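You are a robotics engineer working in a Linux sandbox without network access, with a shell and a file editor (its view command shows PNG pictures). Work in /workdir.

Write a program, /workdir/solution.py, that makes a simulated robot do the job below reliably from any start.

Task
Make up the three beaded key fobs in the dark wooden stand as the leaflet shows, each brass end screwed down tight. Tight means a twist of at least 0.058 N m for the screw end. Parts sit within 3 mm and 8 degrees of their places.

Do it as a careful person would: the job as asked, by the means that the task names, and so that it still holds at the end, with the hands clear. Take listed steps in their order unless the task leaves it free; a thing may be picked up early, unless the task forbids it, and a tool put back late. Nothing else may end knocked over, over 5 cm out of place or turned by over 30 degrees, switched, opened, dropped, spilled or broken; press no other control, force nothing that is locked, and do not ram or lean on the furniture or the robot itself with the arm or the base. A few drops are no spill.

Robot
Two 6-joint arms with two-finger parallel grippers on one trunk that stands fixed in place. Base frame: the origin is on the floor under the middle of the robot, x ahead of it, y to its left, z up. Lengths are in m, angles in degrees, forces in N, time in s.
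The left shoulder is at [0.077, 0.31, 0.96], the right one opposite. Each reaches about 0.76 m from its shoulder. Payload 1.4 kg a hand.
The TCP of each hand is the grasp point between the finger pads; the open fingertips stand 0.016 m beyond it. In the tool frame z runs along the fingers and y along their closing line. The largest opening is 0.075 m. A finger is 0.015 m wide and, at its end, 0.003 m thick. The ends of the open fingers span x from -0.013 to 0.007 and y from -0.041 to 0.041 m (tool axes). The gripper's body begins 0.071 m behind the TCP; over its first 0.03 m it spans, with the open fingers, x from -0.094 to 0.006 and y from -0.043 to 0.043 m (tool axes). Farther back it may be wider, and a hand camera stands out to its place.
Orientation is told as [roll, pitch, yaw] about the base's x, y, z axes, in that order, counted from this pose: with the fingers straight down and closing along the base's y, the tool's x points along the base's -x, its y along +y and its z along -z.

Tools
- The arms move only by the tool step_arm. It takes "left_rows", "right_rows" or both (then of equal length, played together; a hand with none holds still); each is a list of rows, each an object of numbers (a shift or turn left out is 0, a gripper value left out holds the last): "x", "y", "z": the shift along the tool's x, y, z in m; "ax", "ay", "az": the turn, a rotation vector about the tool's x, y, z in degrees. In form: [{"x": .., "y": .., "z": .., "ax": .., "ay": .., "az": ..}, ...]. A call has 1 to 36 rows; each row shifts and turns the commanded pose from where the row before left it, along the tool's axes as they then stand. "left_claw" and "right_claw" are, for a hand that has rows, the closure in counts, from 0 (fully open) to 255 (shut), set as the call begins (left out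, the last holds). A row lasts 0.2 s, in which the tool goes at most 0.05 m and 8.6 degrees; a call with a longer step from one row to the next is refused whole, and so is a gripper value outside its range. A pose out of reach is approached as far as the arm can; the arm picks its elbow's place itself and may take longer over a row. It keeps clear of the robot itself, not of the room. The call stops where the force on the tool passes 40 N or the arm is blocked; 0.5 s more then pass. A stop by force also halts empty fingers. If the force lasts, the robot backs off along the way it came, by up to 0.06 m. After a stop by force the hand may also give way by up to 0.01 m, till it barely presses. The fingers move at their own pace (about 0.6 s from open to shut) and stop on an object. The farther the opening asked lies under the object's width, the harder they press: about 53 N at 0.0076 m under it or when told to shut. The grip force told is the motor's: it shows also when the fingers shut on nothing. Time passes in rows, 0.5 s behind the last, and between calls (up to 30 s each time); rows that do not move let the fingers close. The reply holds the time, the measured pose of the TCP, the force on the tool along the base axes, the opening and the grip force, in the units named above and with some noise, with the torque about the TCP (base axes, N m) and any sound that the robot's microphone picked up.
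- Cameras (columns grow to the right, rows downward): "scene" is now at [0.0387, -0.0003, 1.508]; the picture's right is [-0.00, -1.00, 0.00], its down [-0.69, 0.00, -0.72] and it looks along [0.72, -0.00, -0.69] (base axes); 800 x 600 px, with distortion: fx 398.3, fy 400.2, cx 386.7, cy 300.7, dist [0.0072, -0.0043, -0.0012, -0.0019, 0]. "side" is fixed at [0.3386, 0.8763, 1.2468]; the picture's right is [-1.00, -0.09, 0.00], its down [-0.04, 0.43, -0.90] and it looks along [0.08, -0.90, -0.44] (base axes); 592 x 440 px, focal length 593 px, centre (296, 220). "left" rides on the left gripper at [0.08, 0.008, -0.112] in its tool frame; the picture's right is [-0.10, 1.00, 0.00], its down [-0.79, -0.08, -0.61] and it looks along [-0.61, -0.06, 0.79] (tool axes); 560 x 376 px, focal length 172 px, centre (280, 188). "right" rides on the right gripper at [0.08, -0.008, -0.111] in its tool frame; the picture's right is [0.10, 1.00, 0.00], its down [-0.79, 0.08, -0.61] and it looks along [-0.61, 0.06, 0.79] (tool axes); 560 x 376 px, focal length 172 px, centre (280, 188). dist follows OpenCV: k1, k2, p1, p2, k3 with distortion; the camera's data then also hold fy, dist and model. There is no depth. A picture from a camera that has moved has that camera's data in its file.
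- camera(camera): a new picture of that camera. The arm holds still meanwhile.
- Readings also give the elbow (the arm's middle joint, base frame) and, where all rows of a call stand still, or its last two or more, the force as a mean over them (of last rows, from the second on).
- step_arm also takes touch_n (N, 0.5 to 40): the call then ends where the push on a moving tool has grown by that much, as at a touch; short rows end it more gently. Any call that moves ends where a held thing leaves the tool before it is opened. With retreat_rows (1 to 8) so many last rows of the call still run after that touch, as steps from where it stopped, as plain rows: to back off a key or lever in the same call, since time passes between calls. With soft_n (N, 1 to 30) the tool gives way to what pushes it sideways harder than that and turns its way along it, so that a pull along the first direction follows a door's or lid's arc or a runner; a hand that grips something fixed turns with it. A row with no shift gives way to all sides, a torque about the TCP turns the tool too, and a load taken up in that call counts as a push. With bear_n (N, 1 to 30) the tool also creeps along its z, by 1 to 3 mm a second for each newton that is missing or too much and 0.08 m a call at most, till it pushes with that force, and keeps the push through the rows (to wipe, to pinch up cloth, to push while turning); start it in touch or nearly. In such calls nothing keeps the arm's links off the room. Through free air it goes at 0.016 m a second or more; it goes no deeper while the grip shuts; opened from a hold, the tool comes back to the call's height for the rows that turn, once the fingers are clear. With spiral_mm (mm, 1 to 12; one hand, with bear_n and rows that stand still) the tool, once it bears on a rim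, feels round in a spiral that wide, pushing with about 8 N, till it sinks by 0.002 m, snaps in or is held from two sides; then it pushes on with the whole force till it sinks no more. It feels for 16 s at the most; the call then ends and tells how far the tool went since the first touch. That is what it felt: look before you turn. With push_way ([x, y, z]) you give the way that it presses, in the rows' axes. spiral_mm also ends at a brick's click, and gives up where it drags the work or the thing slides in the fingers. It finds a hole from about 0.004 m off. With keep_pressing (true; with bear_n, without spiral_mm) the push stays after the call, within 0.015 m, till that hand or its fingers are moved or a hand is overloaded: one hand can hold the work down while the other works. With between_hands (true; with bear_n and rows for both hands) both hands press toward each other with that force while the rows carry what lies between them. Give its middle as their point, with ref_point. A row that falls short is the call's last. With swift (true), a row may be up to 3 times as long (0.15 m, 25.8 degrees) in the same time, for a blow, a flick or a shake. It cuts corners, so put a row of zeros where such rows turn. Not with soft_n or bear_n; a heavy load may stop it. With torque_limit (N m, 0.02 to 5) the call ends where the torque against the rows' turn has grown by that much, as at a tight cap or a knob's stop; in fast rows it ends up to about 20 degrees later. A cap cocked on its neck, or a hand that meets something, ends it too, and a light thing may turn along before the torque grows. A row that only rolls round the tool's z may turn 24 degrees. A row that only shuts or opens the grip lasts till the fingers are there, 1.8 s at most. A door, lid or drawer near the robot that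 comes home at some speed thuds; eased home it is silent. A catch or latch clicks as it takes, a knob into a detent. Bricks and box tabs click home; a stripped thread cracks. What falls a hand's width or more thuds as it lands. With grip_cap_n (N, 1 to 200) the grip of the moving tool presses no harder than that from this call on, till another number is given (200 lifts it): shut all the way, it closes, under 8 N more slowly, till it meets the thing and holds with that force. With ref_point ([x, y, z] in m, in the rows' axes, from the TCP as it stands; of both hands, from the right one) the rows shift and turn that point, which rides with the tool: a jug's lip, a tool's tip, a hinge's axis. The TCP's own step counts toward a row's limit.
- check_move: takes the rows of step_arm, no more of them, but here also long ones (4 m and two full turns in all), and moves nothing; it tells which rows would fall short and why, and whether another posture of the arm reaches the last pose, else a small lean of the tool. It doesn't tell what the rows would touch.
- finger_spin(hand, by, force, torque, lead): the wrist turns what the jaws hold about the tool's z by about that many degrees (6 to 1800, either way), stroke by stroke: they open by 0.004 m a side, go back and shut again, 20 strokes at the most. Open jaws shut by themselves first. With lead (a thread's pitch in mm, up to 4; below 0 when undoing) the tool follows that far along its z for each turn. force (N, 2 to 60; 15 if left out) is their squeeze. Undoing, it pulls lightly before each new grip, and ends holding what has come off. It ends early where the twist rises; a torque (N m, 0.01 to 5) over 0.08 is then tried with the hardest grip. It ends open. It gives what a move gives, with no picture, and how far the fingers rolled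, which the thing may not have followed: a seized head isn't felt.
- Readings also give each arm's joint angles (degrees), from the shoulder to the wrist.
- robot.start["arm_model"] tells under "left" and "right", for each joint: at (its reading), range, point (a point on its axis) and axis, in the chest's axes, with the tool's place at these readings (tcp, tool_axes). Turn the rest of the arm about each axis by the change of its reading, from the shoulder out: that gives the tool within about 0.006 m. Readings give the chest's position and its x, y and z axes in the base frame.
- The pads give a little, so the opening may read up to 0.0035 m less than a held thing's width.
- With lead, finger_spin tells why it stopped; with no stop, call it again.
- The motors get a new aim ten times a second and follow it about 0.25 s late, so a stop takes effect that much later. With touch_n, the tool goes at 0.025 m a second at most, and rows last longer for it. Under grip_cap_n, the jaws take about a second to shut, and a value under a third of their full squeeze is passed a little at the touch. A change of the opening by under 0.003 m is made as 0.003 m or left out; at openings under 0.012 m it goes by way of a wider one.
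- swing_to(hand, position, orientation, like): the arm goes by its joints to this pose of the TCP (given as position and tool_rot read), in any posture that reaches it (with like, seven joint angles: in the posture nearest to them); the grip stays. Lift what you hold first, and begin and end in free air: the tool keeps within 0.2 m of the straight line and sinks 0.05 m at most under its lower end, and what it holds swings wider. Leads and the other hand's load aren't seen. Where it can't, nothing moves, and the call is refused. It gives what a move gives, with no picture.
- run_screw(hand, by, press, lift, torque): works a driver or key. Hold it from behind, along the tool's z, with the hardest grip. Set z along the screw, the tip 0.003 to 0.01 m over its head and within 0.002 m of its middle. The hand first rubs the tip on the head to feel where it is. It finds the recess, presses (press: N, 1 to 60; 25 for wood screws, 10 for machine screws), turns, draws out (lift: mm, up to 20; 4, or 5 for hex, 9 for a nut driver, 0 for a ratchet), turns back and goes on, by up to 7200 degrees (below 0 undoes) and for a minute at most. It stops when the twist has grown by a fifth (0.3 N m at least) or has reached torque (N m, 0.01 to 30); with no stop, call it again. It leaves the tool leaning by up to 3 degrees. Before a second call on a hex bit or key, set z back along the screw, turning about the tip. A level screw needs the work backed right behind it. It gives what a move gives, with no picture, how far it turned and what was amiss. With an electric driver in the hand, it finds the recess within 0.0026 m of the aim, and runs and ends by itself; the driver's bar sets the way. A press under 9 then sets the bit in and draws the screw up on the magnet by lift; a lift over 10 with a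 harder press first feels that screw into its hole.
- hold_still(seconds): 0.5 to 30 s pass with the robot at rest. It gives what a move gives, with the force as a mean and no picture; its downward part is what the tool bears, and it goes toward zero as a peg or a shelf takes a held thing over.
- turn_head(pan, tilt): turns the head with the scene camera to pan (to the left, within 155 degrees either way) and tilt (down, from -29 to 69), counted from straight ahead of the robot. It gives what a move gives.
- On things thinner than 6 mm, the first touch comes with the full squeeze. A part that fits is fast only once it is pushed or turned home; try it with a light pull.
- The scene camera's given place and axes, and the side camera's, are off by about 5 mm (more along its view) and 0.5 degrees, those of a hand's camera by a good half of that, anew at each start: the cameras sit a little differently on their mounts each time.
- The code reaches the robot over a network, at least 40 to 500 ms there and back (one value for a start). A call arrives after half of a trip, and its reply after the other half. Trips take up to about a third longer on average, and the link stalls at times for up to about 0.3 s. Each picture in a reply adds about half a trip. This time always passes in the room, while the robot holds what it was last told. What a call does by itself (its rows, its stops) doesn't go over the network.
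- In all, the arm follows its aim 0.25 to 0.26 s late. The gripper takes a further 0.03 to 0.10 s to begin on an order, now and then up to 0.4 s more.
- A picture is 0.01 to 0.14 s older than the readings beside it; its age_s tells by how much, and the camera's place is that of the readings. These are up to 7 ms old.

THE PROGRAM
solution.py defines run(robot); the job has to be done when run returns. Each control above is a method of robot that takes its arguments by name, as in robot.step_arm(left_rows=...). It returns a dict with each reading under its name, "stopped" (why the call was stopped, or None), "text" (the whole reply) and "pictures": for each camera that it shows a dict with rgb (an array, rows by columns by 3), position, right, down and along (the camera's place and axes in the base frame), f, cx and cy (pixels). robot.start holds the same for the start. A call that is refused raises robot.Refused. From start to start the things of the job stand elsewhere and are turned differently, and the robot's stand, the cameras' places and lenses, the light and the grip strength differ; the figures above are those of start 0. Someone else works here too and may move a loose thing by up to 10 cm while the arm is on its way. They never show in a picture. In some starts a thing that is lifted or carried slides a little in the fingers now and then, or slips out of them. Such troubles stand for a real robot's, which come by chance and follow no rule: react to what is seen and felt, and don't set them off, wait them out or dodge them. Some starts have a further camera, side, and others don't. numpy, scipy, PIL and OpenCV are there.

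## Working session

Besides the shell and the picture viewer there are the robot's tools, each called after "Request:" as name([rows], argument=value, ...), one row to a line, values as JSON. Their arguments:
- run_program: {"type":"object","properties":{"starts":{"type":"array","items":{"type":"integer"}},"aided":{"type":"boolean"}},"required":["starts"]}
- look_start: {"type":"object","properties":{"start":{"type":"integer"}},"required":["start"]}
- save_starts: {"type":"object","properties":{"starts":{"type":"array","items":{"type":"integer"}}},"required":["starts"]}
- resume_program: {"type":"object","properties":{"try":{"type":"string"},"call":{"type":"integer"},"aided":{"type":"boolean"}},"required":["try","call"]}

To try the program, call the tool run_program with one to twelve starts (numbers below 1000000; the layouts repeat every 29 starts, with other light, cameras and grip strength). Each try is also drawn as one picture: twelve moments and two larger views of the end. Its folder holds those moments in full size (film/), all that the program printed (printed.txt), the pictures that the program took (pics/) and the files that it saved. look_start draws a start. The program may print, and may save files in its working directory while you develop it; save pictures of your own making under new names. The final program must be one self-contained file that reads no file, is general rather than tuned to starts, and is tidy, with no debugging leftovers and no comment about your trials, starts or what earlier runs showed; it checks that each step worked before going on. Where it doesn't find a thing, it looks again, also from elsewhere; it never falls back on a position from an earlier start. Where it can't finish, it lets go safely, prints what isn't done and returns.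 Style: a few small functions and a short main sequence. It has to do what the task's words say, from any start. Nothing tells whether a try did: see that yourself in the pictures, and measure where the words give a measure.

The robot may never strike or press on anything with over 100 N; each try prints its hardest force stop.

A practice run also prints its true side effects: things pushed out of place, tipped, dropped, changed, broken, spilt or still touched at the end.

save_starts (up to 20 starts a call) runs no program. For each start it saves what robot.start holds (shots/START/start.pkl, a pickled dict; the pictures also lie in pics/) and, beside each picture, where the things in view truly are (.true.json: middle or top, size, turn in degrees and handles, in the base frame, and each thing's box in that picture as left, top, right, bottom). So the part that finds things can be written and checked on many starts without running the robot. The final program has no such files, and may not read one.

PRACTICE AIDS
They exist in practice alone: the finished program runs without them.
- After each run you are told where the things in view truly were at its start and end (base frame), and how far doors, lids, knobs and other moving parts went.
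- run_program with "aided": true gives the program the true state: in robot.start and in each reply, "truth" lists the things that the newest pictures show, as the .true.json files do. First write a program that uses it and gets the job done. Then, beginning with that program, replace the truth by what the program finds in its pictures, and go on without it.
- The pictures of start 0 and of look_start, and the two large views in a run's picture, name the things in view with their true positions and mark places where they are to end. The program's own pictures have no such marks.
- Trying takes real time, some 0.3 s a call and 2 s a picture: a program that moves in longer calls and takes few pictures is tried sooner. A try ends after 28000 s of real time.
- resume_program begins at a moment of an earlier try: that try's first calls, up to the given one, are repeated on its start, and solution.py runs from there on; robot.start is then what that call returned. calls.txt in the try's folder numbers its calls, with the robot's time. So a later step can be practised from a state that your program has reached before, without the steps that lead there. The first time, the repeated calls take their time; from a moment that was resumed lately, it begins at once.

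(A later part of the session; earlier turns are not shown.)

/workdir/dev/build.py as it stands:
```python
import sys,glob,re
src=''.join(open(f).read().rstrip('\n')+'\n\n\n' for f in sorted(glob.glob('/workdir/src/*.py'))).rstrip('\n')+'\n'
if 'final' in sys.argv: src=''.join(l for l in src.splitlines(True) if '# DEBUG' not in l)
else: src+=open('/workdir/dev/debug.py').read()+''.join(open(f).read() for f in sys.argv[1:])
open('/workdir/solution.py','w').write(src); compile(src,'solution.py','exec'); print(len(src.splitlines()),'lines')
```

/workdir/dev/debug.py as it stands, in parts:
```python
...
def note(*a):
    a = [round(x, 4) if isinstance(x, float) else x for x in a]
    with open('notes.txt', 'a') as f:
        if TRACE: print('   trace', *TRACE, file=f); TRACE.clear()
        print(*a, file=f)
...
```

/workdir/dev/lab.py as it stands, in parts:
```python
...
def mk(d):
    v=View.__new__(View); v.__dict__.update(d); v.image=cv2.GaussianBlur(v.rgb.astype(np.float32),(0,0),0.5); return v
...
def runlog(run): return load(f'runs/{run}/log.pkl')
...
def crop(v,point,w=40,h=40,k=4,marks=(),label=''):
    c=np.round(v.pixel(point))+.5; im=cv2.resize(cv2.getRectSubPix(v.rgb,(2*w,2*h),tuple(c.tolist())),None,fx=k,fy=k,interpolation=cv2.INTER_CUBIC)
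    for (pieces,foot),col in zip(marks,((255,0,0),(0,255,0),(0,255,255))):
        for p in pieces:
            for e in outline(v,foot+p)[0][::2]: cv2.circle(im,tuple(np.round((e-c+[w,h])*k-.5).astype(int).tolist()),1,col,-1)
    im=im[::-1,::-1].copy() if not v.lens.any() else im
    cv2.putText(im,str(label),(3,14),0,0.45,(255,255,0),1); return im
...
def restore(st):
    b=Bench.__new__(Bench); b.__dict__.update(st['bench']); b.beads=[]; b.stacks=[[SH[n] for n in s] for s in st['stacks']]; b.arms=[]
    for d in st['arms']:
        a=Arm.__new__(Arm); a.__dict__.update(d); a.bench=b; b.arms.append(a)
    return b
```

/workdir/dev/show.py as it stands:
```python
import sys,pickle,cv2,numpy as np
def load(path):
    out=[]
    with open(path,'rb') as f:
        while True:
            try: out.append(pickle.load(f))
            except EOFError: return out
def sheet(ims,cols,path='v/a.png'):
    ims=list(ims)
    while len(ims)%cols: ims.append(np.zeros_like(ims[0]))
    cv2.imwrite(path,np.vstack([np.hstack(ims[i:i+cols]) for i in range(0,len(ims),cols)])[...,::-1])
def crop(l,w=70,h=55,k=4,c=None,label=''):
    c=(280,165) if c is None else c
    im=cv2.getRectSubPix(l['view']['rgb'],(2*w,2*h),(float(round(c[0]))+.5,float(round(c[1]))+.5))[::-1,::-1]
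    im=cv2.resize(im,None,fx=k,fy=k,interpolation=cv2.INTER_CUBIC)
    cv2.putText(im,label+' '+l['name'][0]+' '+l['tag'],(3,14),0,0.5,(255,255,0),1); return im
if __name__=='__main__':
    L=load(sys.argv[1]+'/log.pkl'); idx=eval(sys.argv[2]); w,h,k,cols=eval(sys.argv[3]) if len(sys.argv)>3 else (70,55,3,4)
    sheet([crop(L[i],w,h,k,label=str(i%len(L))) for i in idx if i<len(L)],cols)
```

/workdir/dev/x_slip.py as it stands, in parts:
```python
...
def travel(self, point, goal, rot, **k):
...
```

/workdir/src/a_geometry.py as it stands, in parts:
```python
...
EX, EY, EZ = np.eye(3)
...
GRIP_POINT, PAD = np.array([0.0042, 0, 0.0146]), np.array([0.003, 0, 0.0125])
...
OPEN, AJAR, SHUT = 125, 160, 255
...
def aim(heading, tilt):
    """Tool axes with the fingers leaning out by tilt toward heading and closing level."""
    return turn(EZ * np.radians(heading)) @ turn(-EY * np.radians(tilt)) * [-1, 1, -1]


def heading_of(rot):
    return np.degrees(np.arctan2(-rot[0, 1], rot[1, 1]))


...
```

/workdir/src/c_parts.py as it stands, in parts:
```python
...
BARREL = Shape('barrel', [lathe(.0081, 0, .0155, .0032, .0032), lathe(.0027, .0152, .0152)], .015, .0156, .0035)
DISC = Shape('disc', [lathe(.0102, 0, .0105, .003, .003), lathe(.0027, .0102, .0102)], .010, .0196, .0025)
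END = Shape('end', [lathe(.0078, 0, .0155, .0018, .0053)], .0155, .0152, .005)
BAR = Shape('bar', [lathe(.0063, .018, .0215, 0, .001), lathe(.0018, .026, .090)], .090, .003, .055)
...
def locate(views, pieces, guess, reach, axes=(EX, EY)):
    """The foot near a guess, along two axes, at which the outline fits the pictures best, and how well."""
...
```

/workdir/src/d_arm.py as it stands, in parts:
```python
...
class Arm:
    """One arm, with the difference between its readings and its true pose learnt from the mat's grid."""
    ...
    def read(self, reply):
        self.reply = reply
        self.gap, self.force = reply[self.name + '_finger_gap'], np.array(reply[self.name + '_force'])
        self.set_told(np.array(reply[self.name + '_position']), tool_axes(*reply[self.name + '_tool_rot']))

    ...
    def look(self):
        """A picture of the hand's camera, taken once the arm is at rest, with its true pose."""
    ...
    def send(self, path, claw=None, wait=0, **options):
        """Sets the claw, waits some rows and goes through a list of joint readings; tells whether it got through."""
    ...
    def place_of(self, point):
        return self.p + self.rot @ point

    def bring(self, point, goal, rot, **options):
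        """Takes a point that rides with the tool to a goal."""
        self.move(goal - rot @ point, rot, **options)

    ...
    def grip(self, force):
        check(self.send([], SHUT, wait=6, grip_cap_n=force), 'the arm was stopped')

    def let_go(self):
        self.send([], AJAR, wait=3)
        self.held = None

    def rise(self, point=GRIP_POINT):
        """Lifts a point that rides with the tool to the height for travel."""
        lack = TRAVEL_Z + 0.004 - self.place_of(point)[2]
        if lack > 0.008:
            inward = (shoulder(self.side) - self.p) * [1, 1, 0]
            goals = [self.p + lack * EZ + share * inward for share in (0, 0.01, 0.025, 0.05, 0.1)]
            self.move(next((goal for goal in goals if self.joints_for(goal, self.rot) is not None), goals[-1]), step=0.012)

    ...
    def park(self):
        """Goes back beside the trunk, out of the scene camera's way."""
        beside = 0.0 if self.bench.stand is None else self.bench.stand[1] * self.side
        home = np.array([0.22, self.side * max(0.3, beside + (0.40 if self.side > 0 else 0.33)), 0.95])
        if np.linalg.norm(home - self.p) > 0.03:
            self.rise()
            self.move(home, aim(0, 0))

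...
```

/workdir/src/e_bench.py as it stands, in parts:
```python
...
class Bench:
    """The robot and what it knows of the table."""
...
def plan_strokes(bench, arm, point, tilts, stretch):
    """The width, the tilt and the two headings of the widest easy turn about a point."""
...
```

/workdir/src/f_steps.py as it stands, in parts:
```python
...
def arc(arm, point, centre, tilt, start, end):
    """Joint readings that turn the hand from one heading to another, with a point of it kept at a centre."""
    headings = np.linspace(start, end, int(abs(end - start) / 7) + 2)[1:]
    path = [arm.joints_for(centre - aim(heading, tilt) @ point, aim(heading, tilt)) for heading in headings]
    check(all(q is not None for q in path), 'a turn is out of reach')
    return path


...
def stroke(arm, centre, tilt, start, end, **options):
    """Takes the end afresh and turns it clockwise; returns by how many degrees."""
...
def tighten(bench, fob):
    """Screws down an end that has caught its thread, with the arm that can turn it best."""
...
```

```bash
cd /workdir && ls dev; sed -n 1,60p dev/x_slip.py; tail -3 runs/030_start59/calls.txt; tail -3 runs/030_start71/calls.txt; grep -A8 "tightening" runs/030_start59/notes.txt | grep -E "=====|strokes|^call"
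```

```text
base0.py
build.py
cal2.py
cal3.py
cal4.py
cal5.py
cal6.py
cal7.py
core.py
dbg.py
debug.py
e1.py
e10.py
e11.py
e2.py
e3.py
e4.py
e5.py
e6.py
e7.py
e8.py
e9.py
fitkin.py
geo.py
grid.py
grid2.py
kin.py
lab.py
rect.py
replay.py
see0.py
show.py
sil.py
t1.py
x_bars.py
x_bars2.py
x_drop.py
x_slip.py

FAULT = [None]
def lose(arm):
    FAULT[0] = None; note('LOSE at', arm.place_of(arm.held) * 1000)
    arm.send([], AJAR, wait=3); arm.move(arm.p + 0.0 * EZ); arm.gap = 0.0
    raise Trouble('the arm was stopped')
_follow_held, _creep, _travel = follow_held, Arm.creep, Arm.travel
def follow_held(arm):
    v = _follow_held(arm)
    if FAULT[0] == 'high' and arm.place_of(arm.held)[2] > 0.85: lose(arm)
    if FAULT[0] == 'low' and 0.84 < arm.place_of(arm.held)[2] < 0.856: lose(arm)
    return v
def creep(self, point, *a, **k):
    ok = _creep(self, point, *a, **k)
    if FAULT[0] == 'on' and self.held is not None and self.place_of(point)[2] > 0.82: lose(self)
    return ok
def travel(self, point, goal, rot, **k):
    if FAULT[0] == 'way' and self.held is not None:
        self.rise(point); here = self.place_of(point); FAULT[0] = None
        rows = self.rows_through([self.joints_for(self.p + (np.r_[goal[:2], here[2]] - here) * s, self.rot) for s in (0.15, 0.3, 0.45, 0.6)])
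        self.read(self.robot.step_arm(**{self.name + '_rows': rows[:2]}))
        self.read(self.robot.step_arm(**{self.name + '_rows': rows[2:], self.name + '_claw': 205})); self.gap = 0.0
        self.send([], AJAR, wait=2); self.gap = 0.0
        raise Trouble('the arm was stopped')
    return _travel(self, point, goal, rot, **k)
Arm.creep, Arm.travel = creep, travel
def _run(robot):
    bench = Bench(robot)
    try:
        attempt(bench, 'finding the stand', Bench.settle_in)
        attempt(bench, 'bar', set_bar, 1)
        for fault, bead in zip(('low', 'on', 'way', 'high'), FOBS[1]):
            FAULT[0] = fault
            attempt(bench, 'bead ' + fault, add_bead, 1, *bead)
        FAULT[0] = None
        bench.survey(); spots = bench.free_spots()
        plan, spot = min(((plan_carry(bench, arm, bench.ends[0], spot, END.hold), spot) for arm in bench.arms for spot in spots[::5]), key=lambda o: o[0].cost)
        grasp(plan, END, sight(bench, plan, END)[0]); put_down(plan.arm, spot, plan.second)
        survey = bench.survey
        def blind(): survey(); bench.ends = []
        bench.survey = blind
        attempt(bench, 'end', add_end, 1)
    except Unfinished as reason:
        print('The fobs are not finished:', reason)
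    for arm in bench.arms:
        free_hand(arm)
    bench.survey()
1349 2118.1 s step_arm
1350 2122.1 s step_arm
1351 2123.2 s step_arm
1348 2624.2 s step_arm
1349 2628.4 s step_arm
1350 2630.0 s step_arm
===== tightening brass end 1 t 979.3 894.0
call 928 offset [ 0.6 -5.7  0. ] 42
strokes right 58 66 -21
===== tightening brass end 2 t 1384.5 894.0
call 1091 offset [ 0.6 -5.7  0. ] 42
strokes right 54 60 -33
===== tightening brass end 3 t 1798.0 894.0
call 1259 offset [ 0.6 -5.7  0. ] 42
strokes right 50 54 -39
```

```bash
cd /workdir && export OMP_NUM_THREADS=1 && cat > dev/mk_undo.py <<'E'
import sys,pickle,base64,zlib
sys.path.insert(0,'dev'); from show import load
st=[l for l in load(f'runs/{sys.argv[1]}/log.pkl') if l['kind']=='store'][-1]
open('/tmp/x_undo.py','w').write('''
import base64, zlib
STATE = pickle.loads(zlib.decompress(base64.b64decode(%r)))
def _run(robot):
    SH = {s.name: s for s in (BAR, BARREL, DISC, END)}
    b = Bench.__new__(Bench); b.__dict__.update(STATE['bench']); b.robot = robot; b.beads = []; b.ends = []; b.arms = []
    b.stacks = [[SH[n] for n in s] for s in STATE['stacks']]
    for d in STATE['arms']:
        a = Arm.__new__(Arm); a.__dict__.update(d); a.bench, a.robot, a.errand, a.held = b, robot, None, None; a.read(robot.start); b.arms.append(a)
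    b.anchored = list(b.arms)
    for fob in range(3):
        tip = b.tip(fob)
        (width, tilt, start, end), arm = max(((plan_strokes(b, arm, tip - 0.003 * EZ, range(34, 59, 4), stretch=0), arm) for arm in b.arms), key=lambda item: item[0][0])
        for other in b.arms:
            if other is not arm: other.park()
        mid = (start + end) / 2
        arm.travel(GRIP_POINT, tip, aim(mid, tilt), claw=AJAR)
        for heading in (mid + 20, mid - 30):
            arm.send(arc(arm, PAD, tip + 0.026 * EZ, tilt, heading_of(arm.rot), heading)); arm.look()
        centre = tip - 0.0005 * EZ
        arm.bring(PAD, tip + 0.002 * EZ, aim(mid - 30, tilt), step=0.005)
        for rep in range(2):
            arm.send(arc(arm, PAD, centre, tilt, heading_of(arm.rot), mid - 30), AJAR, wait=2)
            for _ in range(5):
                if np.abs(arm.place_of(PAD) - centre).max() > 0.0013: arm.bring(PAD, centre, aim(mid - 30, tilt))
            arm.grip(30); h0 = heading_of(arm.rot); z = arm.place_of(PAD)[2]; out = []
            for k in range(20):
                h = heading_of(arm.rot)
                arm.send(arc(arm, PAD, np.r_[centre[:2], z], tilt, h, h + 3))
                tq = np.array(arm.reply[arm.name + '_torque']) + np.cross(arm.p - arm.place_of(PAD), arm.force)
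                out.append('%%.0f:%%.2f' %% (heading_of(arm.rot) - h0, tq[2]))
            note('undo', fob, rep, arm.name, 'gap', arm.gap, *out)
        arm.let_go(); arm.rise()
    for arm in b.arms: arm.park()
''' % base64.b64encode(zlib.compress(pickle.dumps(st))).decode())
E
python3 dev/mk_undo.py 030_start59 && python3 dev/build.py /tmp/x_undo.py
```

```text
1371 lines
```

Request:
resume_program(try="030_start59", call=1351, aided=true)

```text
start 59: the program ran to its end; ended at 2159 s after 32 calls; force stops 0; side effects: none; picture: runs/031_start59/film.png
truly, at the start (base frame, m): bead bar middle [0.505, -0.128, 0.789], turned -64.0 degrees; bead bar middle [0.527, -0.173, 0.789], turned -64.0 degrees; bead bar middle [0.55, -0.218, 0.789], turned -64.0 degrees; black disc bead middle [0.611, 0.14, 0.749], turned 76.0 degrees; orange barrel bead middle [0.488, -0.444, 0.751], turned 115.0 degrees; white disc bead middle [0.555, -0.463, 0.749], turned 115.0 degrees; orange barrel bead middle [0.511, -0.488, 0.751], turned 115.0 degrees; black disc bead middle [0.564, 0.148, 0.749], turned 76.0 degrees; blue barrel bead middle [0.532, -0.426, 0.751], turned 115.0 degrees; white barrel bead middle [0.598, 0.09, 0.751], turned 76.0 degrees; red barrel bead middle [0.553, 0.103, 0.751], turned 76.0 degrees; blue barrel bead middle [0.621, -0.378, 0.751], turned 115.0 degrees; green barrel bead middle [0.502, 0.111, 0.751], turned 76.0 degrees; yellow barrel bead middle [0.639, -0.427, 0.751], turned 115.0 degrees; brown barrel bead middle [0.661, 0.129, 0.751], turned 76.0 degrees; green barrel bead middle [0.574, -0.402, 0.751], turned 115.0 degrees
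truly, at the end (base frame, m): bead bar middle [0.652, -0.066, 0.793], turned -90.0 degrees; bead bar middle [0.65, -0.14, 0.793], turned -93.0 degrees; bead bar middle [0.65, -0.215, 0.793], turned -94.0 degrees; black disc bead middle [0.653, -0.067, 0.826], turned 43.0 degrees; orange barrel bead middle [0.653, -0.067, 0.814], turned 149.0 degrees; white disc bead middle [0.652, -0.067, 0.801], turned 153.0 degrees; orange barrel bead middle [0.652, -0.067, 0.789], turned 161.0 degrees; black disc bead middle [0.652, -0.066, 0.776], turned 56.0 degrees; blue barrel bead middle [0.65, -0.141, 0.778], turned 119.0 degrees; white barrel bead middle [0.651, -0.141, 0.793], turned 39.0 degrees; red barrel bead middle [0.65, -0.141, 0.808], turned 26.0 degrees; blue barrel bead middle [0.65, -0.14, 0.823], turned -66.0 degrees; green barrel bead middle [0.651, -0.215, 0.823], turned -121.0 degrees; yellow barrel bead middle [0.65, -0.216, 0.793], turned 126.0 degrees; brown barrel bead middle [0.65, -0.216, 0.808], turned 14.0 degrees; green barrel bead middle [0.651, -0.215, 0.778], turned 123.0 degrees
CRASH     ~~~~~^^^^^^^^^^^^^^^^^^^^^^^^^^^^^^^^^^^^^^^^^^^^^^^^^^^^^^^^^^^^^^^^^^^^^^^^^^^^^^^^^
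  File "solution.py", line 48, in check
    raise Trouble(complaint)
<run_path>.Trouble: the arm was stopped
```

```bash
cd /workdir && cat runs/031_start59/notes.txt | cut -c1-400; python3 - <<'E'
import sys; sys.path.insert(0,'dev')
from show import load
L=load('runs/031_start59/log.pkl'); print([(l['kind'],l['call']) for l in L])
E
tail -25 runs/031_start59/calls.txt
```

```text
STOPPED stopped in row 1 (right hand): the held thing left the tool; the commanded pose is now the measured one
undo 0 0 right gap 0.0 3:0.01 6:-0.06 9:-0.11 13:-0.01 16:-0.15 19:-0.04 22:-0.04 25:-0.06 28:-0.04 31:-0.09 34:-0.03 37:-0.05 40:-0.04 43:-0.03 46:-0.07 49:0.00 52:-0.10 56:0.03 59:0.02 62:-0.03
STOPPED stopped in row 1 (right hand): the arm was blocked (hand on something outside); the commanded pose is now the measured one
Traceback (most recent call last):
  File "solution.py", line 1334, in run
    try: _run(Counted(robot))
         ~~~~^^^^^^^^^^^^^^^^
  File "solution.py", line 1362, in _run
    if np.abs(arm.place_of(PAD) - centre).max() > 0.0013: arm.bring(PAD, centre, aim(mid - 30, tilt))
                                                          ~~~~~~~~~^^^^^^^^^^^^^^^^^^^^^^^^^^^^^^^^^^
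  File "solution.py", line 603, in bring
    self.move(goal - rot @ point, rot, **options)
    ~~~~~~~~~^^^^^^^^^^^^^^^^^^^^^^^^^^^^^^^^^^^^
  File "solution.py", line 595, in move
    check(self.send([q for q in path if q is not None], **options), 'the arm was stopped')
    ~~~~~^^^^^^^^^^^^^^^^^^^^^^^^^^^^^^^^^^^^^^^^^^^^^^^^^^^^^^^^^^^^^^^^^^^^^^^^^^^^^^^^^
  File "solution.py", line 48, in check
    raise Trouble(complaint)
<run_path>.Trouble: the arm was stopped

[('look', 3), ('look', 6)]
1359 2134.6 s step_arm
1360 2136.8 s step_arm
1361 2138.1 s step_arm
1362 2138.8 s step_arm
1363 2139.9 s step_arm
1364 2141.6 s step_arm
1365 2142.3 s step_arm
1366 2143.2 s step_arm
1367 2143.9 s step_arm
1368 2144.7 s step_arm
1369 2145.5 s step_arm
1370 2146.2 s step_arm
1371 2147.0 s step_arm
1372 2147.8 s step_arm
1373 2148.5 s step_arm
1374 2149.3 s step_arm
1375 2150.1 s step_arm
1376 2150.8 s step_arm
1377 2151.8 s step_arm
1378 2152.7 s step_arm
1379 2153.4 s step_arm
1380 2154.2 s step_arm
1381 2157.4 s step_arm
1382 2158.1 s step_arm
1383 2159.4 s step_arm
```

```bash
cd /workdir && ls runs/031_start59/pics runs/031_start59/film; grep -A75 "tightening brass end 1" runs/030_start59/notes.txt | cut -c1-170 | sed -n '1,12p;28,40p'
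```

```text
runs/031_start59/film:
00_0s.png
01_47s.png
02_121s.png
03_191s.png
04_296s.png
05_558s.png
06_689s.png
07_942s.png
08_1166s.png
09_1438s.png
10_1973s.png
11_2159s.png

runs/031_start59/pics:
1428_right.json
1428_right.png
1430_right.json
1430_right.png
1431_right.json
1431_right.png
===== tightening brass end 1 t 979.3 894.0
call 928 offset [ 0.6 -5.7  0. ] 42
strokes right 58 66 -21
  confirm #932 end score 0.85 [ 0.  -0.9  1.7] 
  confirm #935 end score 0.72 [0.  1.  0.6] 
stroke [-1.33  0.74 -2.4 ] [ 0.36 -1.76 -0.87] gap 0.015 by 87.2346 [-0.03, 0.01, -0.05] 
stroke [-0.61  0.8  -0.09] [ 0.95 -1.99  0.48] gap 0.015 by 86.6254 [0.02, -0.07, 0.04] 
stroke [0.44 0.42 0.4 ] [ 0.13 -2.57  5.15] gap 0.015 by 86.7558 [-0.03, 0.03, 0.06] 
stroke [ 1.19 -0.32  0.91] [ 0.74 -2.2   1.9 ] gap 0.015 by 86.6778 [-0.03, 0.07, 0.06] 
stroke [-0.25  0.41 -0.81] [-1.67 -1.68  0.53] gap 0.015 by 86.7609 [0.01, -0.01, 0.06] 
stroke [ 0.23 -0.01  0.12] [-0.07 -1.44 -0.51] gap 0.0148 by 86.6806 [0.03, -0.05, 0.05] 
stroke [ 1.06 -1.1   0.17] [ 0.65 -1.83 -0.09] gap 0.0148 by 86.8557 [0.01, -0.05, 0.04] 
stroke [ 0.77 -1.24  0.37] [-0.24 -3.06  0.59] gap 0.0148 by 86.9361 [-0.02, -0.02, 0.07] 
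stroke [ 0.73 -0.25 -0.36] [-0.72 -1.3  -1.16] gap 0.015 by 86.3892 [-0.01, 0.0, 0.07] 
STOPPED stopped in row 15 (right hand): the torque grew by the amount asked; the commanded pose is now the measured one
stroke [0.03 0.54 0.66] [0.13 0.4  0.99] gap 0.015 by 53.4366 [-0.07, 0.07, 0.0] 
STOPPED stopped in row 8 (right hand): the torque grew by the amount asked; the commanded pose is now the measured one
stroke [-0.41  0.75 -1.29] [-0.78  0.51 -1.51] gap 0.015 by 3.9217 [-0.02, -0.04, -0.03] 
stroke [-0.24 -0.14 -1.17] [-1.76  1.17  1.68] gap 0.0148 by 29.0984 [0.04, -0.02, 0.19] 
total 2216.2076 []
  confirm #1042 end score 0.85 [ 0.   0.1 -0.1] 
===== brass end 2 t 1333.9 894.0
call 1042 offset [ 0.6 -5.7  0. ] 42
survey #1045 holder (array([ 514.72, -187.01]), 27.5) yellow purple
plan right cost 1.7 [ 489.5 -165.5  761.5] headings 18 12 tilt 40 hold 0.005 
```

```bash
cd /workdir && export OMP_NUM_THREADS=1 && python3 - <<'E'
exec(open('dev/lab.py').read())
L=runlog('031_start59'); st=[l for l in runlog('030_start59') if l['kind']=='store'][-1]; b=restore(st)
ims=[]
for l,f in zip(L,sorted(glob.glob('runs/031_start59/pics/*.png'))[-2:]):
    print(l['call'],l['fit'][:3],l['moved'],f)
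    v=mk(dict(l['view'],rgb=cv2.imread(f)[...,::-1].copy()))
    foot=b.tip(0)-0.0068*EZ
    ims.append(crop(v,foot,60,60,4,marks=[(END.pieces,foot)],label=l['call']))
    seen,sc=locate([v],END.pieces,foot,0.006,(v.tool[1][:,1],EZ)); print((seen-foot)*1000,sc)
sheet(ims)
E
head -c 600 runs/031_start59/pics/1428_right.json; grep -n "" runs/031_start59/calls.txt | sed -n '1349,1362p'
```

```text
3 (np.float64(0.6382216163355887), np.float64(9.569470263175239), array([-0.3322, -0.3331, -0.288 , -0.3821,  1.1551, -0.061 ])) [(3, np.float64(0.00032606315465434513), 0.138)] runs/031_start59/pics/1430_right.png
[-0.7439  0.8103  6.0929] 0.8314903
6 (np.float64(0.6336654557439865), np.float64(2.3805250260153614), array([-0.0103, -0.0292,  0.0319,  0.4873, -0.7966, -0.4629])) [(5, np.float64(0.0006294200100920274), 0.133), (6, np.float64(0.00011497164875139452), 0.112)] runs/031_start59/pics/1431_right.png
[0.0129 0.0992 0.0991] 0.8392669
{"position": [0.5512, -0.1694, 0.8661], "right": [-0.7111, 0.7006, -0.0592], "down": [-0.1341, -0.0524, 0.9896], "along": [0.6902, 0.7117, 0.1312], "f": 172.5, "cx": 280.0, "cy": 188.0, "age_s": 0.138}1349:1349 2118.1 s step_arm
1350:1350 2122.1 s step_arm
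1351:1351 2123.2 s step_arm
1352:1352 2127.9 s step_arm
1353:1353 2129.0 s step_arm
1354:1354 2129.1 s camera
1355:1355 2131.4 s step_arm
1356:1356 2131.5 s camera
1357:1357 2131.6 s camera
1358:1358 2133.3 s step_arm
1359:1359 2134.6 s step_arm
1360:1360 2136.8 s step_arm
1361:1361 2138.1 s step_arm
1362:1362 2138.8 s step_armTraceback (most recent call last):
  File "<stdin>", line 10, in <module>
TypeError: sheet() missing 1 required positional argument: 'cols'
```

View /workdir/runs/031_start59/film.png

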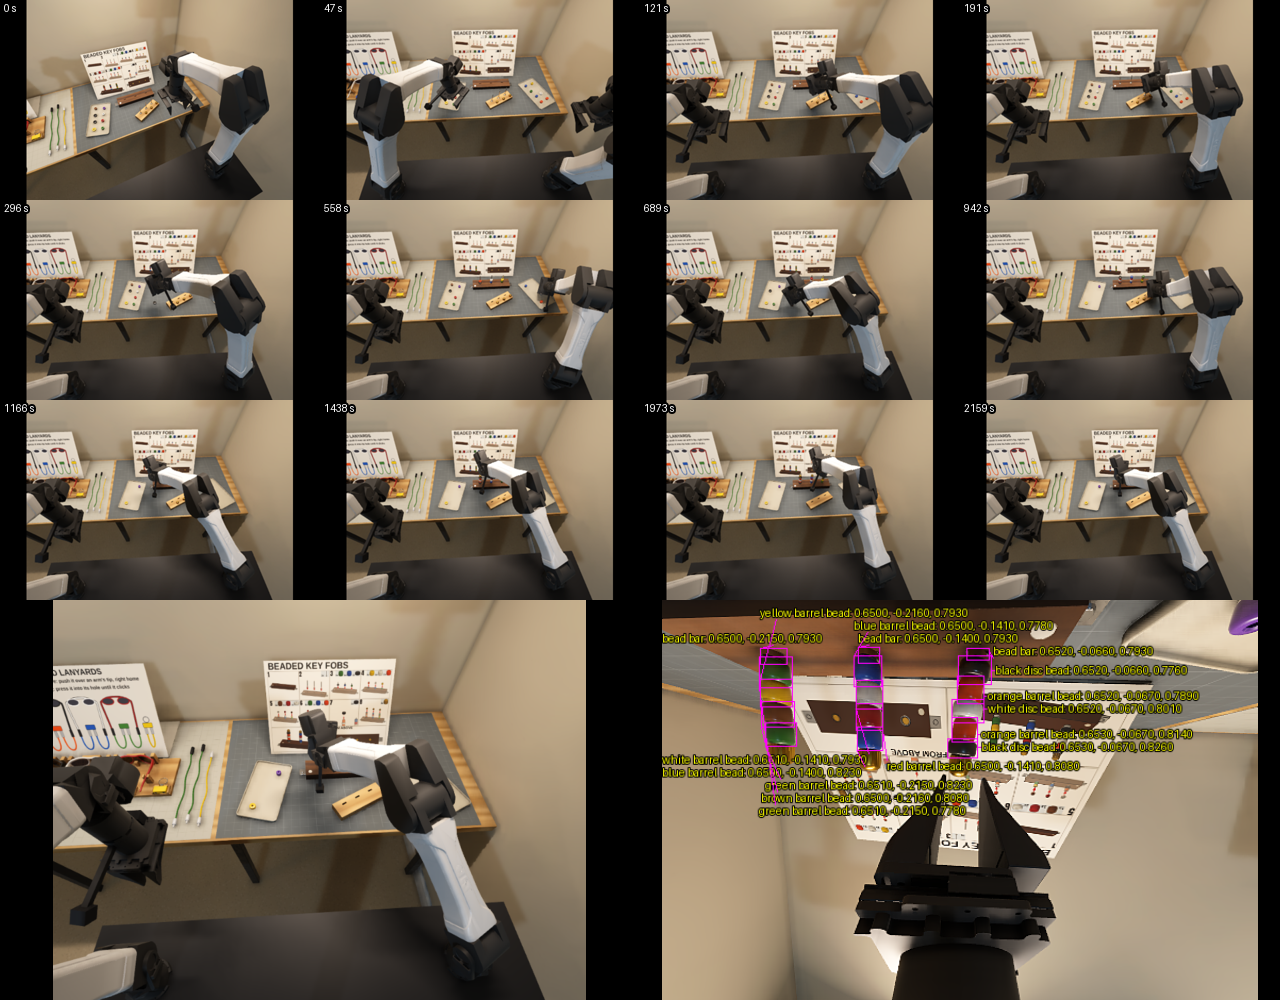

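```bash
cd /workdir && export OMP_NUM_THREADS=1 && python3 - <<'E'
p='dev/mk_undo.py'; s=open(p).read()
s=s.replace("arm.grip(30); h0","note('before', (arm.place_of(PAD) - centre) * 1000); arm.look(); note('looked', (arm.place_of(PAD) - centre) * 1000); arm.grip(30); note('gripped', arm.gap, (arm.place_of(PAD) - centre) * 1000); arm.look(); note('looked', (arm.place_of(PAD) - centre) * 1000); h0")
s=s.replace("                tq = np.array","                if arm.gap < 0.012: break\n                tq = np.array")
open(p,'w').write(s)
E
python3 dev/mk_undo.py 030_start59 && python3 dev/build.py /tmp/x_undo.py
```

```text
1372 lines
```

Request:
resume_program(try="030_start59", call=1351)

```text
start 59: the program ran to its end; ended at 2297 s after 191 calls; force stops 0; side effects: none; picture: runs/032_start59/film.png
truly, at the start (base frame, m): bead bar middle [0.505, -0.128, 0.789], turned -64.0 degrees; bead bar middle [0.527, -0.173, 0.789], turned -64.0 degrees; bead bar middle [0.55, -0.218, 0.789], turned -64.0 degrees; black disc bead middle [0.611, 0.14, 0.749], turned 76.0 degrees; orange barrel bead middle [0.488, -0.444, 0.751], turned 115.0 degrees; white disc bead middle [0.555, -0.463, 0.749], turned 115.0 degrees; orange barrel bead middle [0.511, -0.488, 0.751], turned 115.0 degrees; black disc bead middle [0.564, 0.148, 0.749], turned 76.0 degrees; blue barrel bead middle [0.532, -0.426, 0.751], turned 115.0 degrees; white barrel bead middle [0.598, 0.09, 0.751], turned 76.0 degrees; red barrel bead middle [0.553, 0.103, 0.751], turned 76.0 degrees; blue barrel bead middle [0.621, -0.378, 0.751], turned 115.0 degrees; green barrel bead middle [0.502, 0.111, 0.751], turned 76.0 degrees; yellow barrel bead middle [0.639, -0.427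, 0.751], turned 115.0 degrees; brown barrel bead middle [0.661, 0.129, 0.751], turned 76.0 degrees; green barrel bead middle [0.574, -0.402, 0.751], turned 115.0 degrees
truly, at the end (base frame, m): black disc bead middle [0.65, -0.065, 0.826], turned 99.0 degrees; orange barrel bead middle [0.651, -0.065, 0.813], turned -158.0 degrees; white disc bead middle [0.651, -0.065, 0.801], turned -159.0 degrees; orange barrel bead middle [0.651, -0.066, 0.788], turned -152.0 degrees; black disc bead middle [0.651, -0.065, 0.776], turned 101.0 degrees; blue barrel bead middle [0.65, -0.141, 0.778], turned 137.0 degrees; white barrel bead middle [0.651, -0.14, 0.793], turned 58.0 degrees; red barrel bead middle [0.65, -0.141, 0.808], turned 48.0 degrees; blue barrel bead middle [0.65, -0.14, 0.823], turned -5.0 degrees; green barrel bead middle [0.651, -0.215, 0.823], turned -112.0 degrees; yellow barrel bead middle [0.65, -0.216, 0.793], turned 134.0 degrees; brown barrel bead middle [0.65, -0.216, 0.808], turned 22.0 degrees; green barrel bead middle [0.651, -0.215, 0.778], turned 131.0 degrees; screw end middle [0.65, -0.14, 0.839], turned 41.0 degrees; screw end middle [0.65, -0.215, 0.839], turned 11.0 degrees; screw end middle [0.65, -0.065, 0.839], turned 58.0 degrees
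```

```bash
cd /workdir && cat runs/032_start59/notes.txt | cut -c1-330
```

```text
before [ 0.25 -1.13 -0.46]
looked [-0.43 -0.5  -1.89]
gripped 0.0192 [-0.55 -0.56 -2.17]
looked [-0.6  -0.46 -2.03]
undo 0 0 right gap 0.0148 2:-0.12 6:-0.09 9:-0.14 12:-0.17 15:-0.17 18:-0.13 21:-0.03 24:-0.10 27:-0.12 30:-0.13 34:-0.08 37:-0.09 40:-0.12 43:-0.11 46:-0.08 49:-0.10 52:-0.19 55:-0.08 58:-0.12 61:-0.06
before [-0.15 -0.55  1.25]
looked [-0.1   0.18  1.4 ]
gripped 0.0148 [0.39 0.06 2.8 ]
looked [0.41 0.24 2.55]
undo 0 1 right gap 0.0148 3:-0.09 6:-0.09 8:-0.06 12:-0.09 15:-0.08 18:-0.10 21:-0.02 24:-0.04 27:-0.07 30:-0.06 33:-0.06 36:-0.03 39:-0.01 42:-0.07 45:-0.10 48:-0.07 51:-0.12 54:-0.10 57:-0.06 60:-0.08
before [-0.11 -0.11 -0.42]
looked [-0.11 -0.16 -0.39]
gripped 0.0154 [-0.48 -1.09 -1.92]
looked [-0.15 -0.48 -2.2 ]
undo 1 0 right gap 0.0154 3:-0.05 6:-0.06 9:-0.18 11:-0.15 14:-0.14 17:-0.14 20:-0.12 23:-0.12 26:-0.10 30:-0.12 33:-0.09 36:-0.10 39:-0.13 42:-0.13 45:-0.12 48:-0.16 51:-0.11 54:-0.10 57:-0.13 60:-0.11
before [ 0.99 -0.27 -0.52]
looked [ 1.22  0.02 -0.49]
gripped 0.015 [1.34 0.28 0.22]
looked [ 1.45  0.63 -0.01]
undo 1 1 right gap 0.015 3:-0.21 5:-0.13 8:-0.12 12:-0.11 14:-0.09 18:-0.11 21:-0.07 24:-0.08 27:-0.06 30:-0.12 33:-0.09 37:-0.06 39:0.03 42:-0.05 45:-0.07 48:-0.10 51:-0.01 55:-0.04 58:-0.06 60:-0.03
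before [0.48 0.6  0.81]
looked [ 0.8   1.01 -0.2 ]
gripped 0.015 [0.59 0.1  1.04]
looked [0.97 0.64 0.39]
undo 2 0 right gap 0.015 3:-0.04 6:-0.01 9:-0.09 11:-0.13 14:-0.20 17:-0.16 20:-0.22 23:-0.19 26:-0.24 29:-0.25 32:-0.20 35:-0.21 38:-0.21 41:-0.20 44:-0.19 47:-0.26 50:-0.20 53:-0.20 56:-0.19 60:-0.20
before [0.66 0.85 0.4 ]
looked [0.9  1.11 0.84]
gripped 0.0148 [0.45 0.46 0.2 ]
looked [0.58 1.12 0.35]
undo 2 1 right gap 0.0148 3:-0.16 6:-0.14 8:-0.17 11:-0.20 14:-0.11 17:-0.14 21:-0.11 24:-0.09 27:-0.10 30:-0.11 33:-0.11 36:-0.09 39:-0.11 42:-0.09 45:-0.07 48:-0.12 51:-0.05 54:-0.06 57:-0.07 60:-0.07
```

```bash
cd /workdir && export OMP_NUM_THREADS=1 && python3 - <<'E'
import glob,re,numpy as np,collections
R=[]
for f in glob.glob('runs/024_*/notes.txt')+glob.glob('runs/030_*/notes.txt'):
    S=[]
    for l in open(f):
        if l.startswith('====='): what=l
        if l.startswith('strokes'): tilt=int(l.split()[2]); S=[]
        if l.startswith('stroke '):
            a,b=[np.array(x.split(),float) for x in re.findall(r'\[([^\],]*)\]',l)[:2]]; S.append((a[2],b[2],float(re.search(r'gap (\S+)',l).group(1)),tilt))
        if l.startswith('total'):
            R+=[s+(len(S)-i,int(re.search(r'end (\d)',what).group(1)),float(l.split()[1])) for i,s in enumerate(S)]
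R=np.array(R); print(len(R),collections.Counter(R[:,2]))
print('last 3',collections.Counter(R[R[:,4]<=3,2]))
for g in sorted(set(R[:,2])): m=R[:,2]==g; print(g,m.sum(),'z0 %.1f z1 %.1f  strokes-left %.0f tilt %.0f fob1 share %.2f'%(R[m,0].mean(),R[m,1].mean(),np.median(R[m,4]),R[m,3].mean(),(R[m,5]==1).mean()))
print('z end pct',np.percentile(R[:,1],[1,10,50,90,99]))
m=R[:,4]==1
for t in sorted(set(R[:,3])): k=m&(R[:,3]==t); print('tilt',t,k.sum(),np.round(np.percentile(R[k,6],[0,50,100])))
E
python3 - <<'E'
s=open('/workdir/dev/mk_undo.py').read()
a=s.index("    for fob in range(3):"); e=s.index("''' % base64")
s=s[:a]+'''    def fine(arm, centre, tilt, mid, way, what):
        arm.send(arc(arm, PAD, centre, tilt, heading_of(arm.rot), mid - 30 * way), AJAR, wait=2)
        for _ in range(5):
            if np.abs(arm.place_of(PAD) - centre).max() > 0.0008: arm.bring(PAD, centre, aim(mid - 30 * way, tilt))
        arm.grip(30); h0 = heading_of(arm.rot); z = arm.place_of(PAD)[2]; out = []
        for k in range(15):
            h = heading_of(arm.rot)
            arm.send(arc(arm, PAD, np.r_[centre[:2], z], tilt, h, h + 4 * way))
            if arm.gap < 0.012: break
            tq = np.array(arm.reply[arm.name + '_torque']) + np.cross(arm.p - arm.place_of(PAD), arm.force)
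            out.append('%%3.0f' %% (100 * tq[2]))
        note(what, 'gap', arm.gap, 'z %%.1f' %% ((z - centre[2]) * 1000), 'by %%.0f' %% (heading_of(arm.rot) - h0), *out)
    global screw_down
    def screw_down(bench, arm, fob, tilt, start, end):
        while bench.screwed[fob] < 1900:
            centre = bench.tip(fob) + (0.0025 * max(1 - bench.screwed[fob] / 2000, 0) + 0.0005) * EZ
            bench.screwed[fob] += stroke(arm, centre, tilt, start, end, torque_limit=0.08)
        note('screwed', bench.screwed[fob])
        for _ in range(7): fine(arm, bench.tip(fob) + 0.0007 * EZ, tilt, (start + end) / 2, -1, 'fine cw ')
        for _ in range(4): fine(arm, bench.tip(fob) + 0.0007 * EZ, tilt, (start + end) / 2, 1, 'fine ccw')
    tighten(b, 2)
    for arm in b.arms: arm.park()
'''+s[e:]
open('/workdir/dev/mk_fine.py','w').write(s)
E
python3 dev/mk_fine.py 030_start59 && python3 dev/build.py /tmp/x_undo.py
```

```text
1950 Counter({np.float64(0.015): 825, np.float64(0.0149): 485, np.float64(0.0151): 299, np.float64(0.0152): 169, np.float64(0.0148): 154, np.float64(0.0154): 7, np.float64(0.0153): 4, np.float64(0.0147): 2, np.float64(0.0156): 2, np.float64(0.0192): 1, np.float64(0.0155): 1, np.float64(0.0146): 1})
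last 3 Counter({np.float64(0.015): 84, np.float64(0.0149): 64, np.float64(0.0151): 31, np.float64(0.0148): 17, np.float64(0.0152): 15, np.float64(0.0154): 2, np.float64(0.0146): 1, np.float64(0.0156): 1, np.float64(0.0147): 1})
0.0146 1 z0 0.3 z1 1.8  strokes-left 1 tilt 42 fob1 share 1.00
0.0147 2 z0 0.3 z1 0.5  strokes-left 6 tilt 44 fob1 share 0.00
0.0148 154 z0 0.1 z1 0.0  strokes-left 16 tilt 42 fob1 share 0.38
0.0149 485 z0 -0.0 z1 -0.3  strokes-left 14 tilt 41 fob1 share 0.36
0.015 825 z0 0.0 z1 -0.3  strokes-left 14 tilt 44 fob1 share 0.33
0.0151 299 z0 -0.0 z1 -0.5  strokes-left 14 tilt 41 fob1 share 0.33
0.0152 169 z0 -0.2 z1 -0.5  strokes-left 15 tilt 46 fob1 share 0.32
0.0153 4 z0 0.4 z1 -3.1  strokes-left 8 tilt 42 fob1 share 0.00
0.0154 7 z0 -0.8 z1 -2.7  strokes-left 6 tilt 48 fob1 share 0.00
0.0155 1 z0 -1.0 z1 -3.1  strokes-left 13 tilt 58 fob1 share 0.00
0.0156 2 z0 0.2 z1 -3.2  strokes-left 11 tilt 46 fob1 share 0.00
0.0192 1 z0 -0.6 z1 -2.3  strokes-left 27 tilt 46 fob1 share 1.00
z end pct [-3.5702 -2.05   -0.31    1.33    3.3802]
tilt 34.0 28 [2162. 2200. 2296.]
tilt 38.0 7 [2192. 2214. 2297.]
tilt 42.0 9 [2182. 2190. 2219.]
tilt 46.0 7 [2188. 2193. 2317.]
tilt 50.0 8 [2199. 2202. 2401.]
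tilt 54.0 3 [2212. 2212. 2253.]
tilt 58.0 10 [2187. 2214. 2457.]
1369 lines
```

Request:
resume_program(try="030_start59", call=1259)

```text
start 59: the program ran to its end; ended at 2298 s after 301 calls; force stops 0; side effects: none; picture: runs/033_start59/film.png
truly, at the start (base frame, m): bead bar middle [0.505, -0.128, 0.789], turned -64.0 degrees; bead bar middle [0.527, -0.173, 0.789], turned -64.0 degrees; bead bar middle [0.55, -0.218, 0.789], turned -64.0 degrees; black disc bead middle [0.611, 0.14, 0.749], turned 76.0 degrees; orange barrel bead middle [0.488, -0.444, 0.751], turned 115.0 degrees; white disc bead middle [0.555, -0.463, 0.749], turned 115.0 degrees; orange barrel bead middle [0.511, -0.488, 0.751], turned 115.0 degrees; black disc bead middle [0.564, 0.148, 0.749], turned 76.0 degrees; blue barrel bead middle [0.532, -0.426, 0.751], turned 115.0 degrees; white barrel bead middle [0.598, 0.09, 0.751], turned 76.0 degrees; red barrel bead middle [0.553, 0.103, 0.751], turned 76.0 degrees; blue barrel bead middle [0.621, -0.378, 0.751], turned 115.0 degrees; green barrel bead middle [0.502, 0.111, 0.751], turned 76.0 degrees; yellow barrel bead middle [0.639, -0.427, 0.751], turned 115.0 degrees; brown barrel bead middle [0.661, 0.129, 0.751], turned 76.0 degrees; green barrel bead middle [0.574, -0.402, 0.751], turned 115.0 degrees
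truly, at the end (base frame, m): bead bar middle [0.65, -0.065, 0.793], turned -94.0 degrees; bead bar middle [0.65, -0.14, 0.793], turned -93.0 degrees; bead bar middle [0.65, -0.215, 0.793], turned -86.0 degrees; black disc bead middle [0.651, -0.065, 0.826], turned 38.0 degrees; orange barrel bead middle [0.65, -0.065, 0.813], turned 145.0 degrees; white disc bead middle [0.65, -0.065, 0.801], turned 149.0 degrees; orange barrel bead middle [0.65, -0.065, 0.788], turned 157.0 degrees; black disc bead middle [0.651, -0.065, 0.776], turned 52.0 degrees; blue barrel bead middle [0.65, -0.141, 0.778], turned 119.0 degrees; white barrel bead middle [0.651, -0.141, 0.793], turned 39.0 degrees; red barrel bead middle [0.65, -0.141, 0.808], turned 26.0 degrees; blue barrel bead middle [0.65, -0.14, 0.823], turned -66.0 degrees; green barrel bead middle [0.65, -0.215, 0.823], turned 160.0 degrees; yellow barrel bead middle [0.65, -0.216, 0.793], turned 118.0 degrees; brown barrel bead middle [0.65, -0.216, 0.808], turned -5.0 degrees; green barrel bead middle [0.65, -0.215, 0.778], turned 123.0 degrees
```

```bash
cd /workdir && grep -vE "^stroke " runs/033_start59/notes.txt | cut -c1-200; grep "^stroke " runs/033_start59/notes.txt | cut -c1-120 | tail -8
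```

```text
strokes right 50 54 -39
  confirm #7 end score 0.80 [0.  0.1 1.7] 
  confirm #10 end score 0.76 [0.  0.8 1.5] 
screwed 1947.956
fine cw  gap 0.015 z -0.3 by -60   9  10   4  12   3   5  10  11   8   8  11   9   9   3   6
fine cw  gap 0.0148 z 0.3 by -60   5   3   9  10   6   8   9   3   5   9  14  10  15  12   2
fine cw  gap 0.0148 z 0.9 by -59   7  10   4   7   6  10  10  13  14  17  15  21  16  17  23
fine cw  gap 0.0148 z 3.3 by -59  16  10  10  18  22  20  18  25  23  19  16  19  20  28  23
fine cw  gap 0.015 z -0.9 by -59  17  16  23  26  13  21  20  19  20  24  23  25  16  21  27
fine cw  gap 0.0154 z -3.3 by -59  13  12  14  13  12  11  13  14  12  20  16  11  19  15  18
fine cw  gap 0.0148 z -1.7 by -60   7  10  13   9   5  14   9  11   7  11  14  10  11  13  16
fine ccw gap 0.015 z 0.7 by 59  -7  -7 -23 -25 -27 -23 -18 -15 -22 -18 -25 -24 -18 -14 -22
fine ccw gap 0.015 z 0.9 by 59 -20 -23 -23 -25 -26 -25 -19 -14 -19 -19 -23 -23 -25 -18 -30
fine ccw gap 0.015 z 0.3 by 60 -17 -22 -15 -21 -22 -27 -21 -26 -15 -16 -20 -22 -21 -22 -21
fine ccw gap 0.0148 z -0.1 by 60  -7 -15 -14 -20 -23 -27 -20 -23 -20 -15 -21 -27 -21 -20 -18
  confirm #300 end score 0.76 [ 0.  -0.4 -0. ] 
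stroke [ 1.29  0.44 -0.66] [-0.12 -2.27 -1.16] gap 0.015 by 92.8933 [-0.02, -0.02, 0.09] 
stroke [ 1.27 -0.88 -0.64] [-1.12 -0.41 -2.84] gap 0.0154 by 92.6693 [0.04, 0.0, 0.05] 
stroke [ 0.28  0.14 -0.51] [-0.8  -1.12 -1.69] gap 0.015 by 92.8135 [0.06, -0.01, 0.07] 
stroke [ 0.58 -0.11  0.3 ] [ 0.52 -3.83  0.62] gap 0.015 by 92.5428 [-0.08, 0.14, 0.07] 
stroke [ 0.41 -0.6  -0.97] [ 0.37 -2.26 -1.43] gap 0.015 by 92.6251 [0.07, 0.0, 0.05] 
stroke [ 1.15  0.52 -0.23] [ 1.19 -2.1   0.12] gap 0.0148 by 92.6243 [0.01, -0.01, 0.1] 
stroke [-0.03 -0.35  0.15] [ 0.32 -1.16 -0.46] gap 0.0148 by 92.3712 [0.07, -0.04, 0.08] 
stroke [ 0.71 -0.26 -0.72] [ 0.53 -2.97  0.6 ] gap 0.0148 by 92.761 [0.0, -0.09, 0.06] 
```

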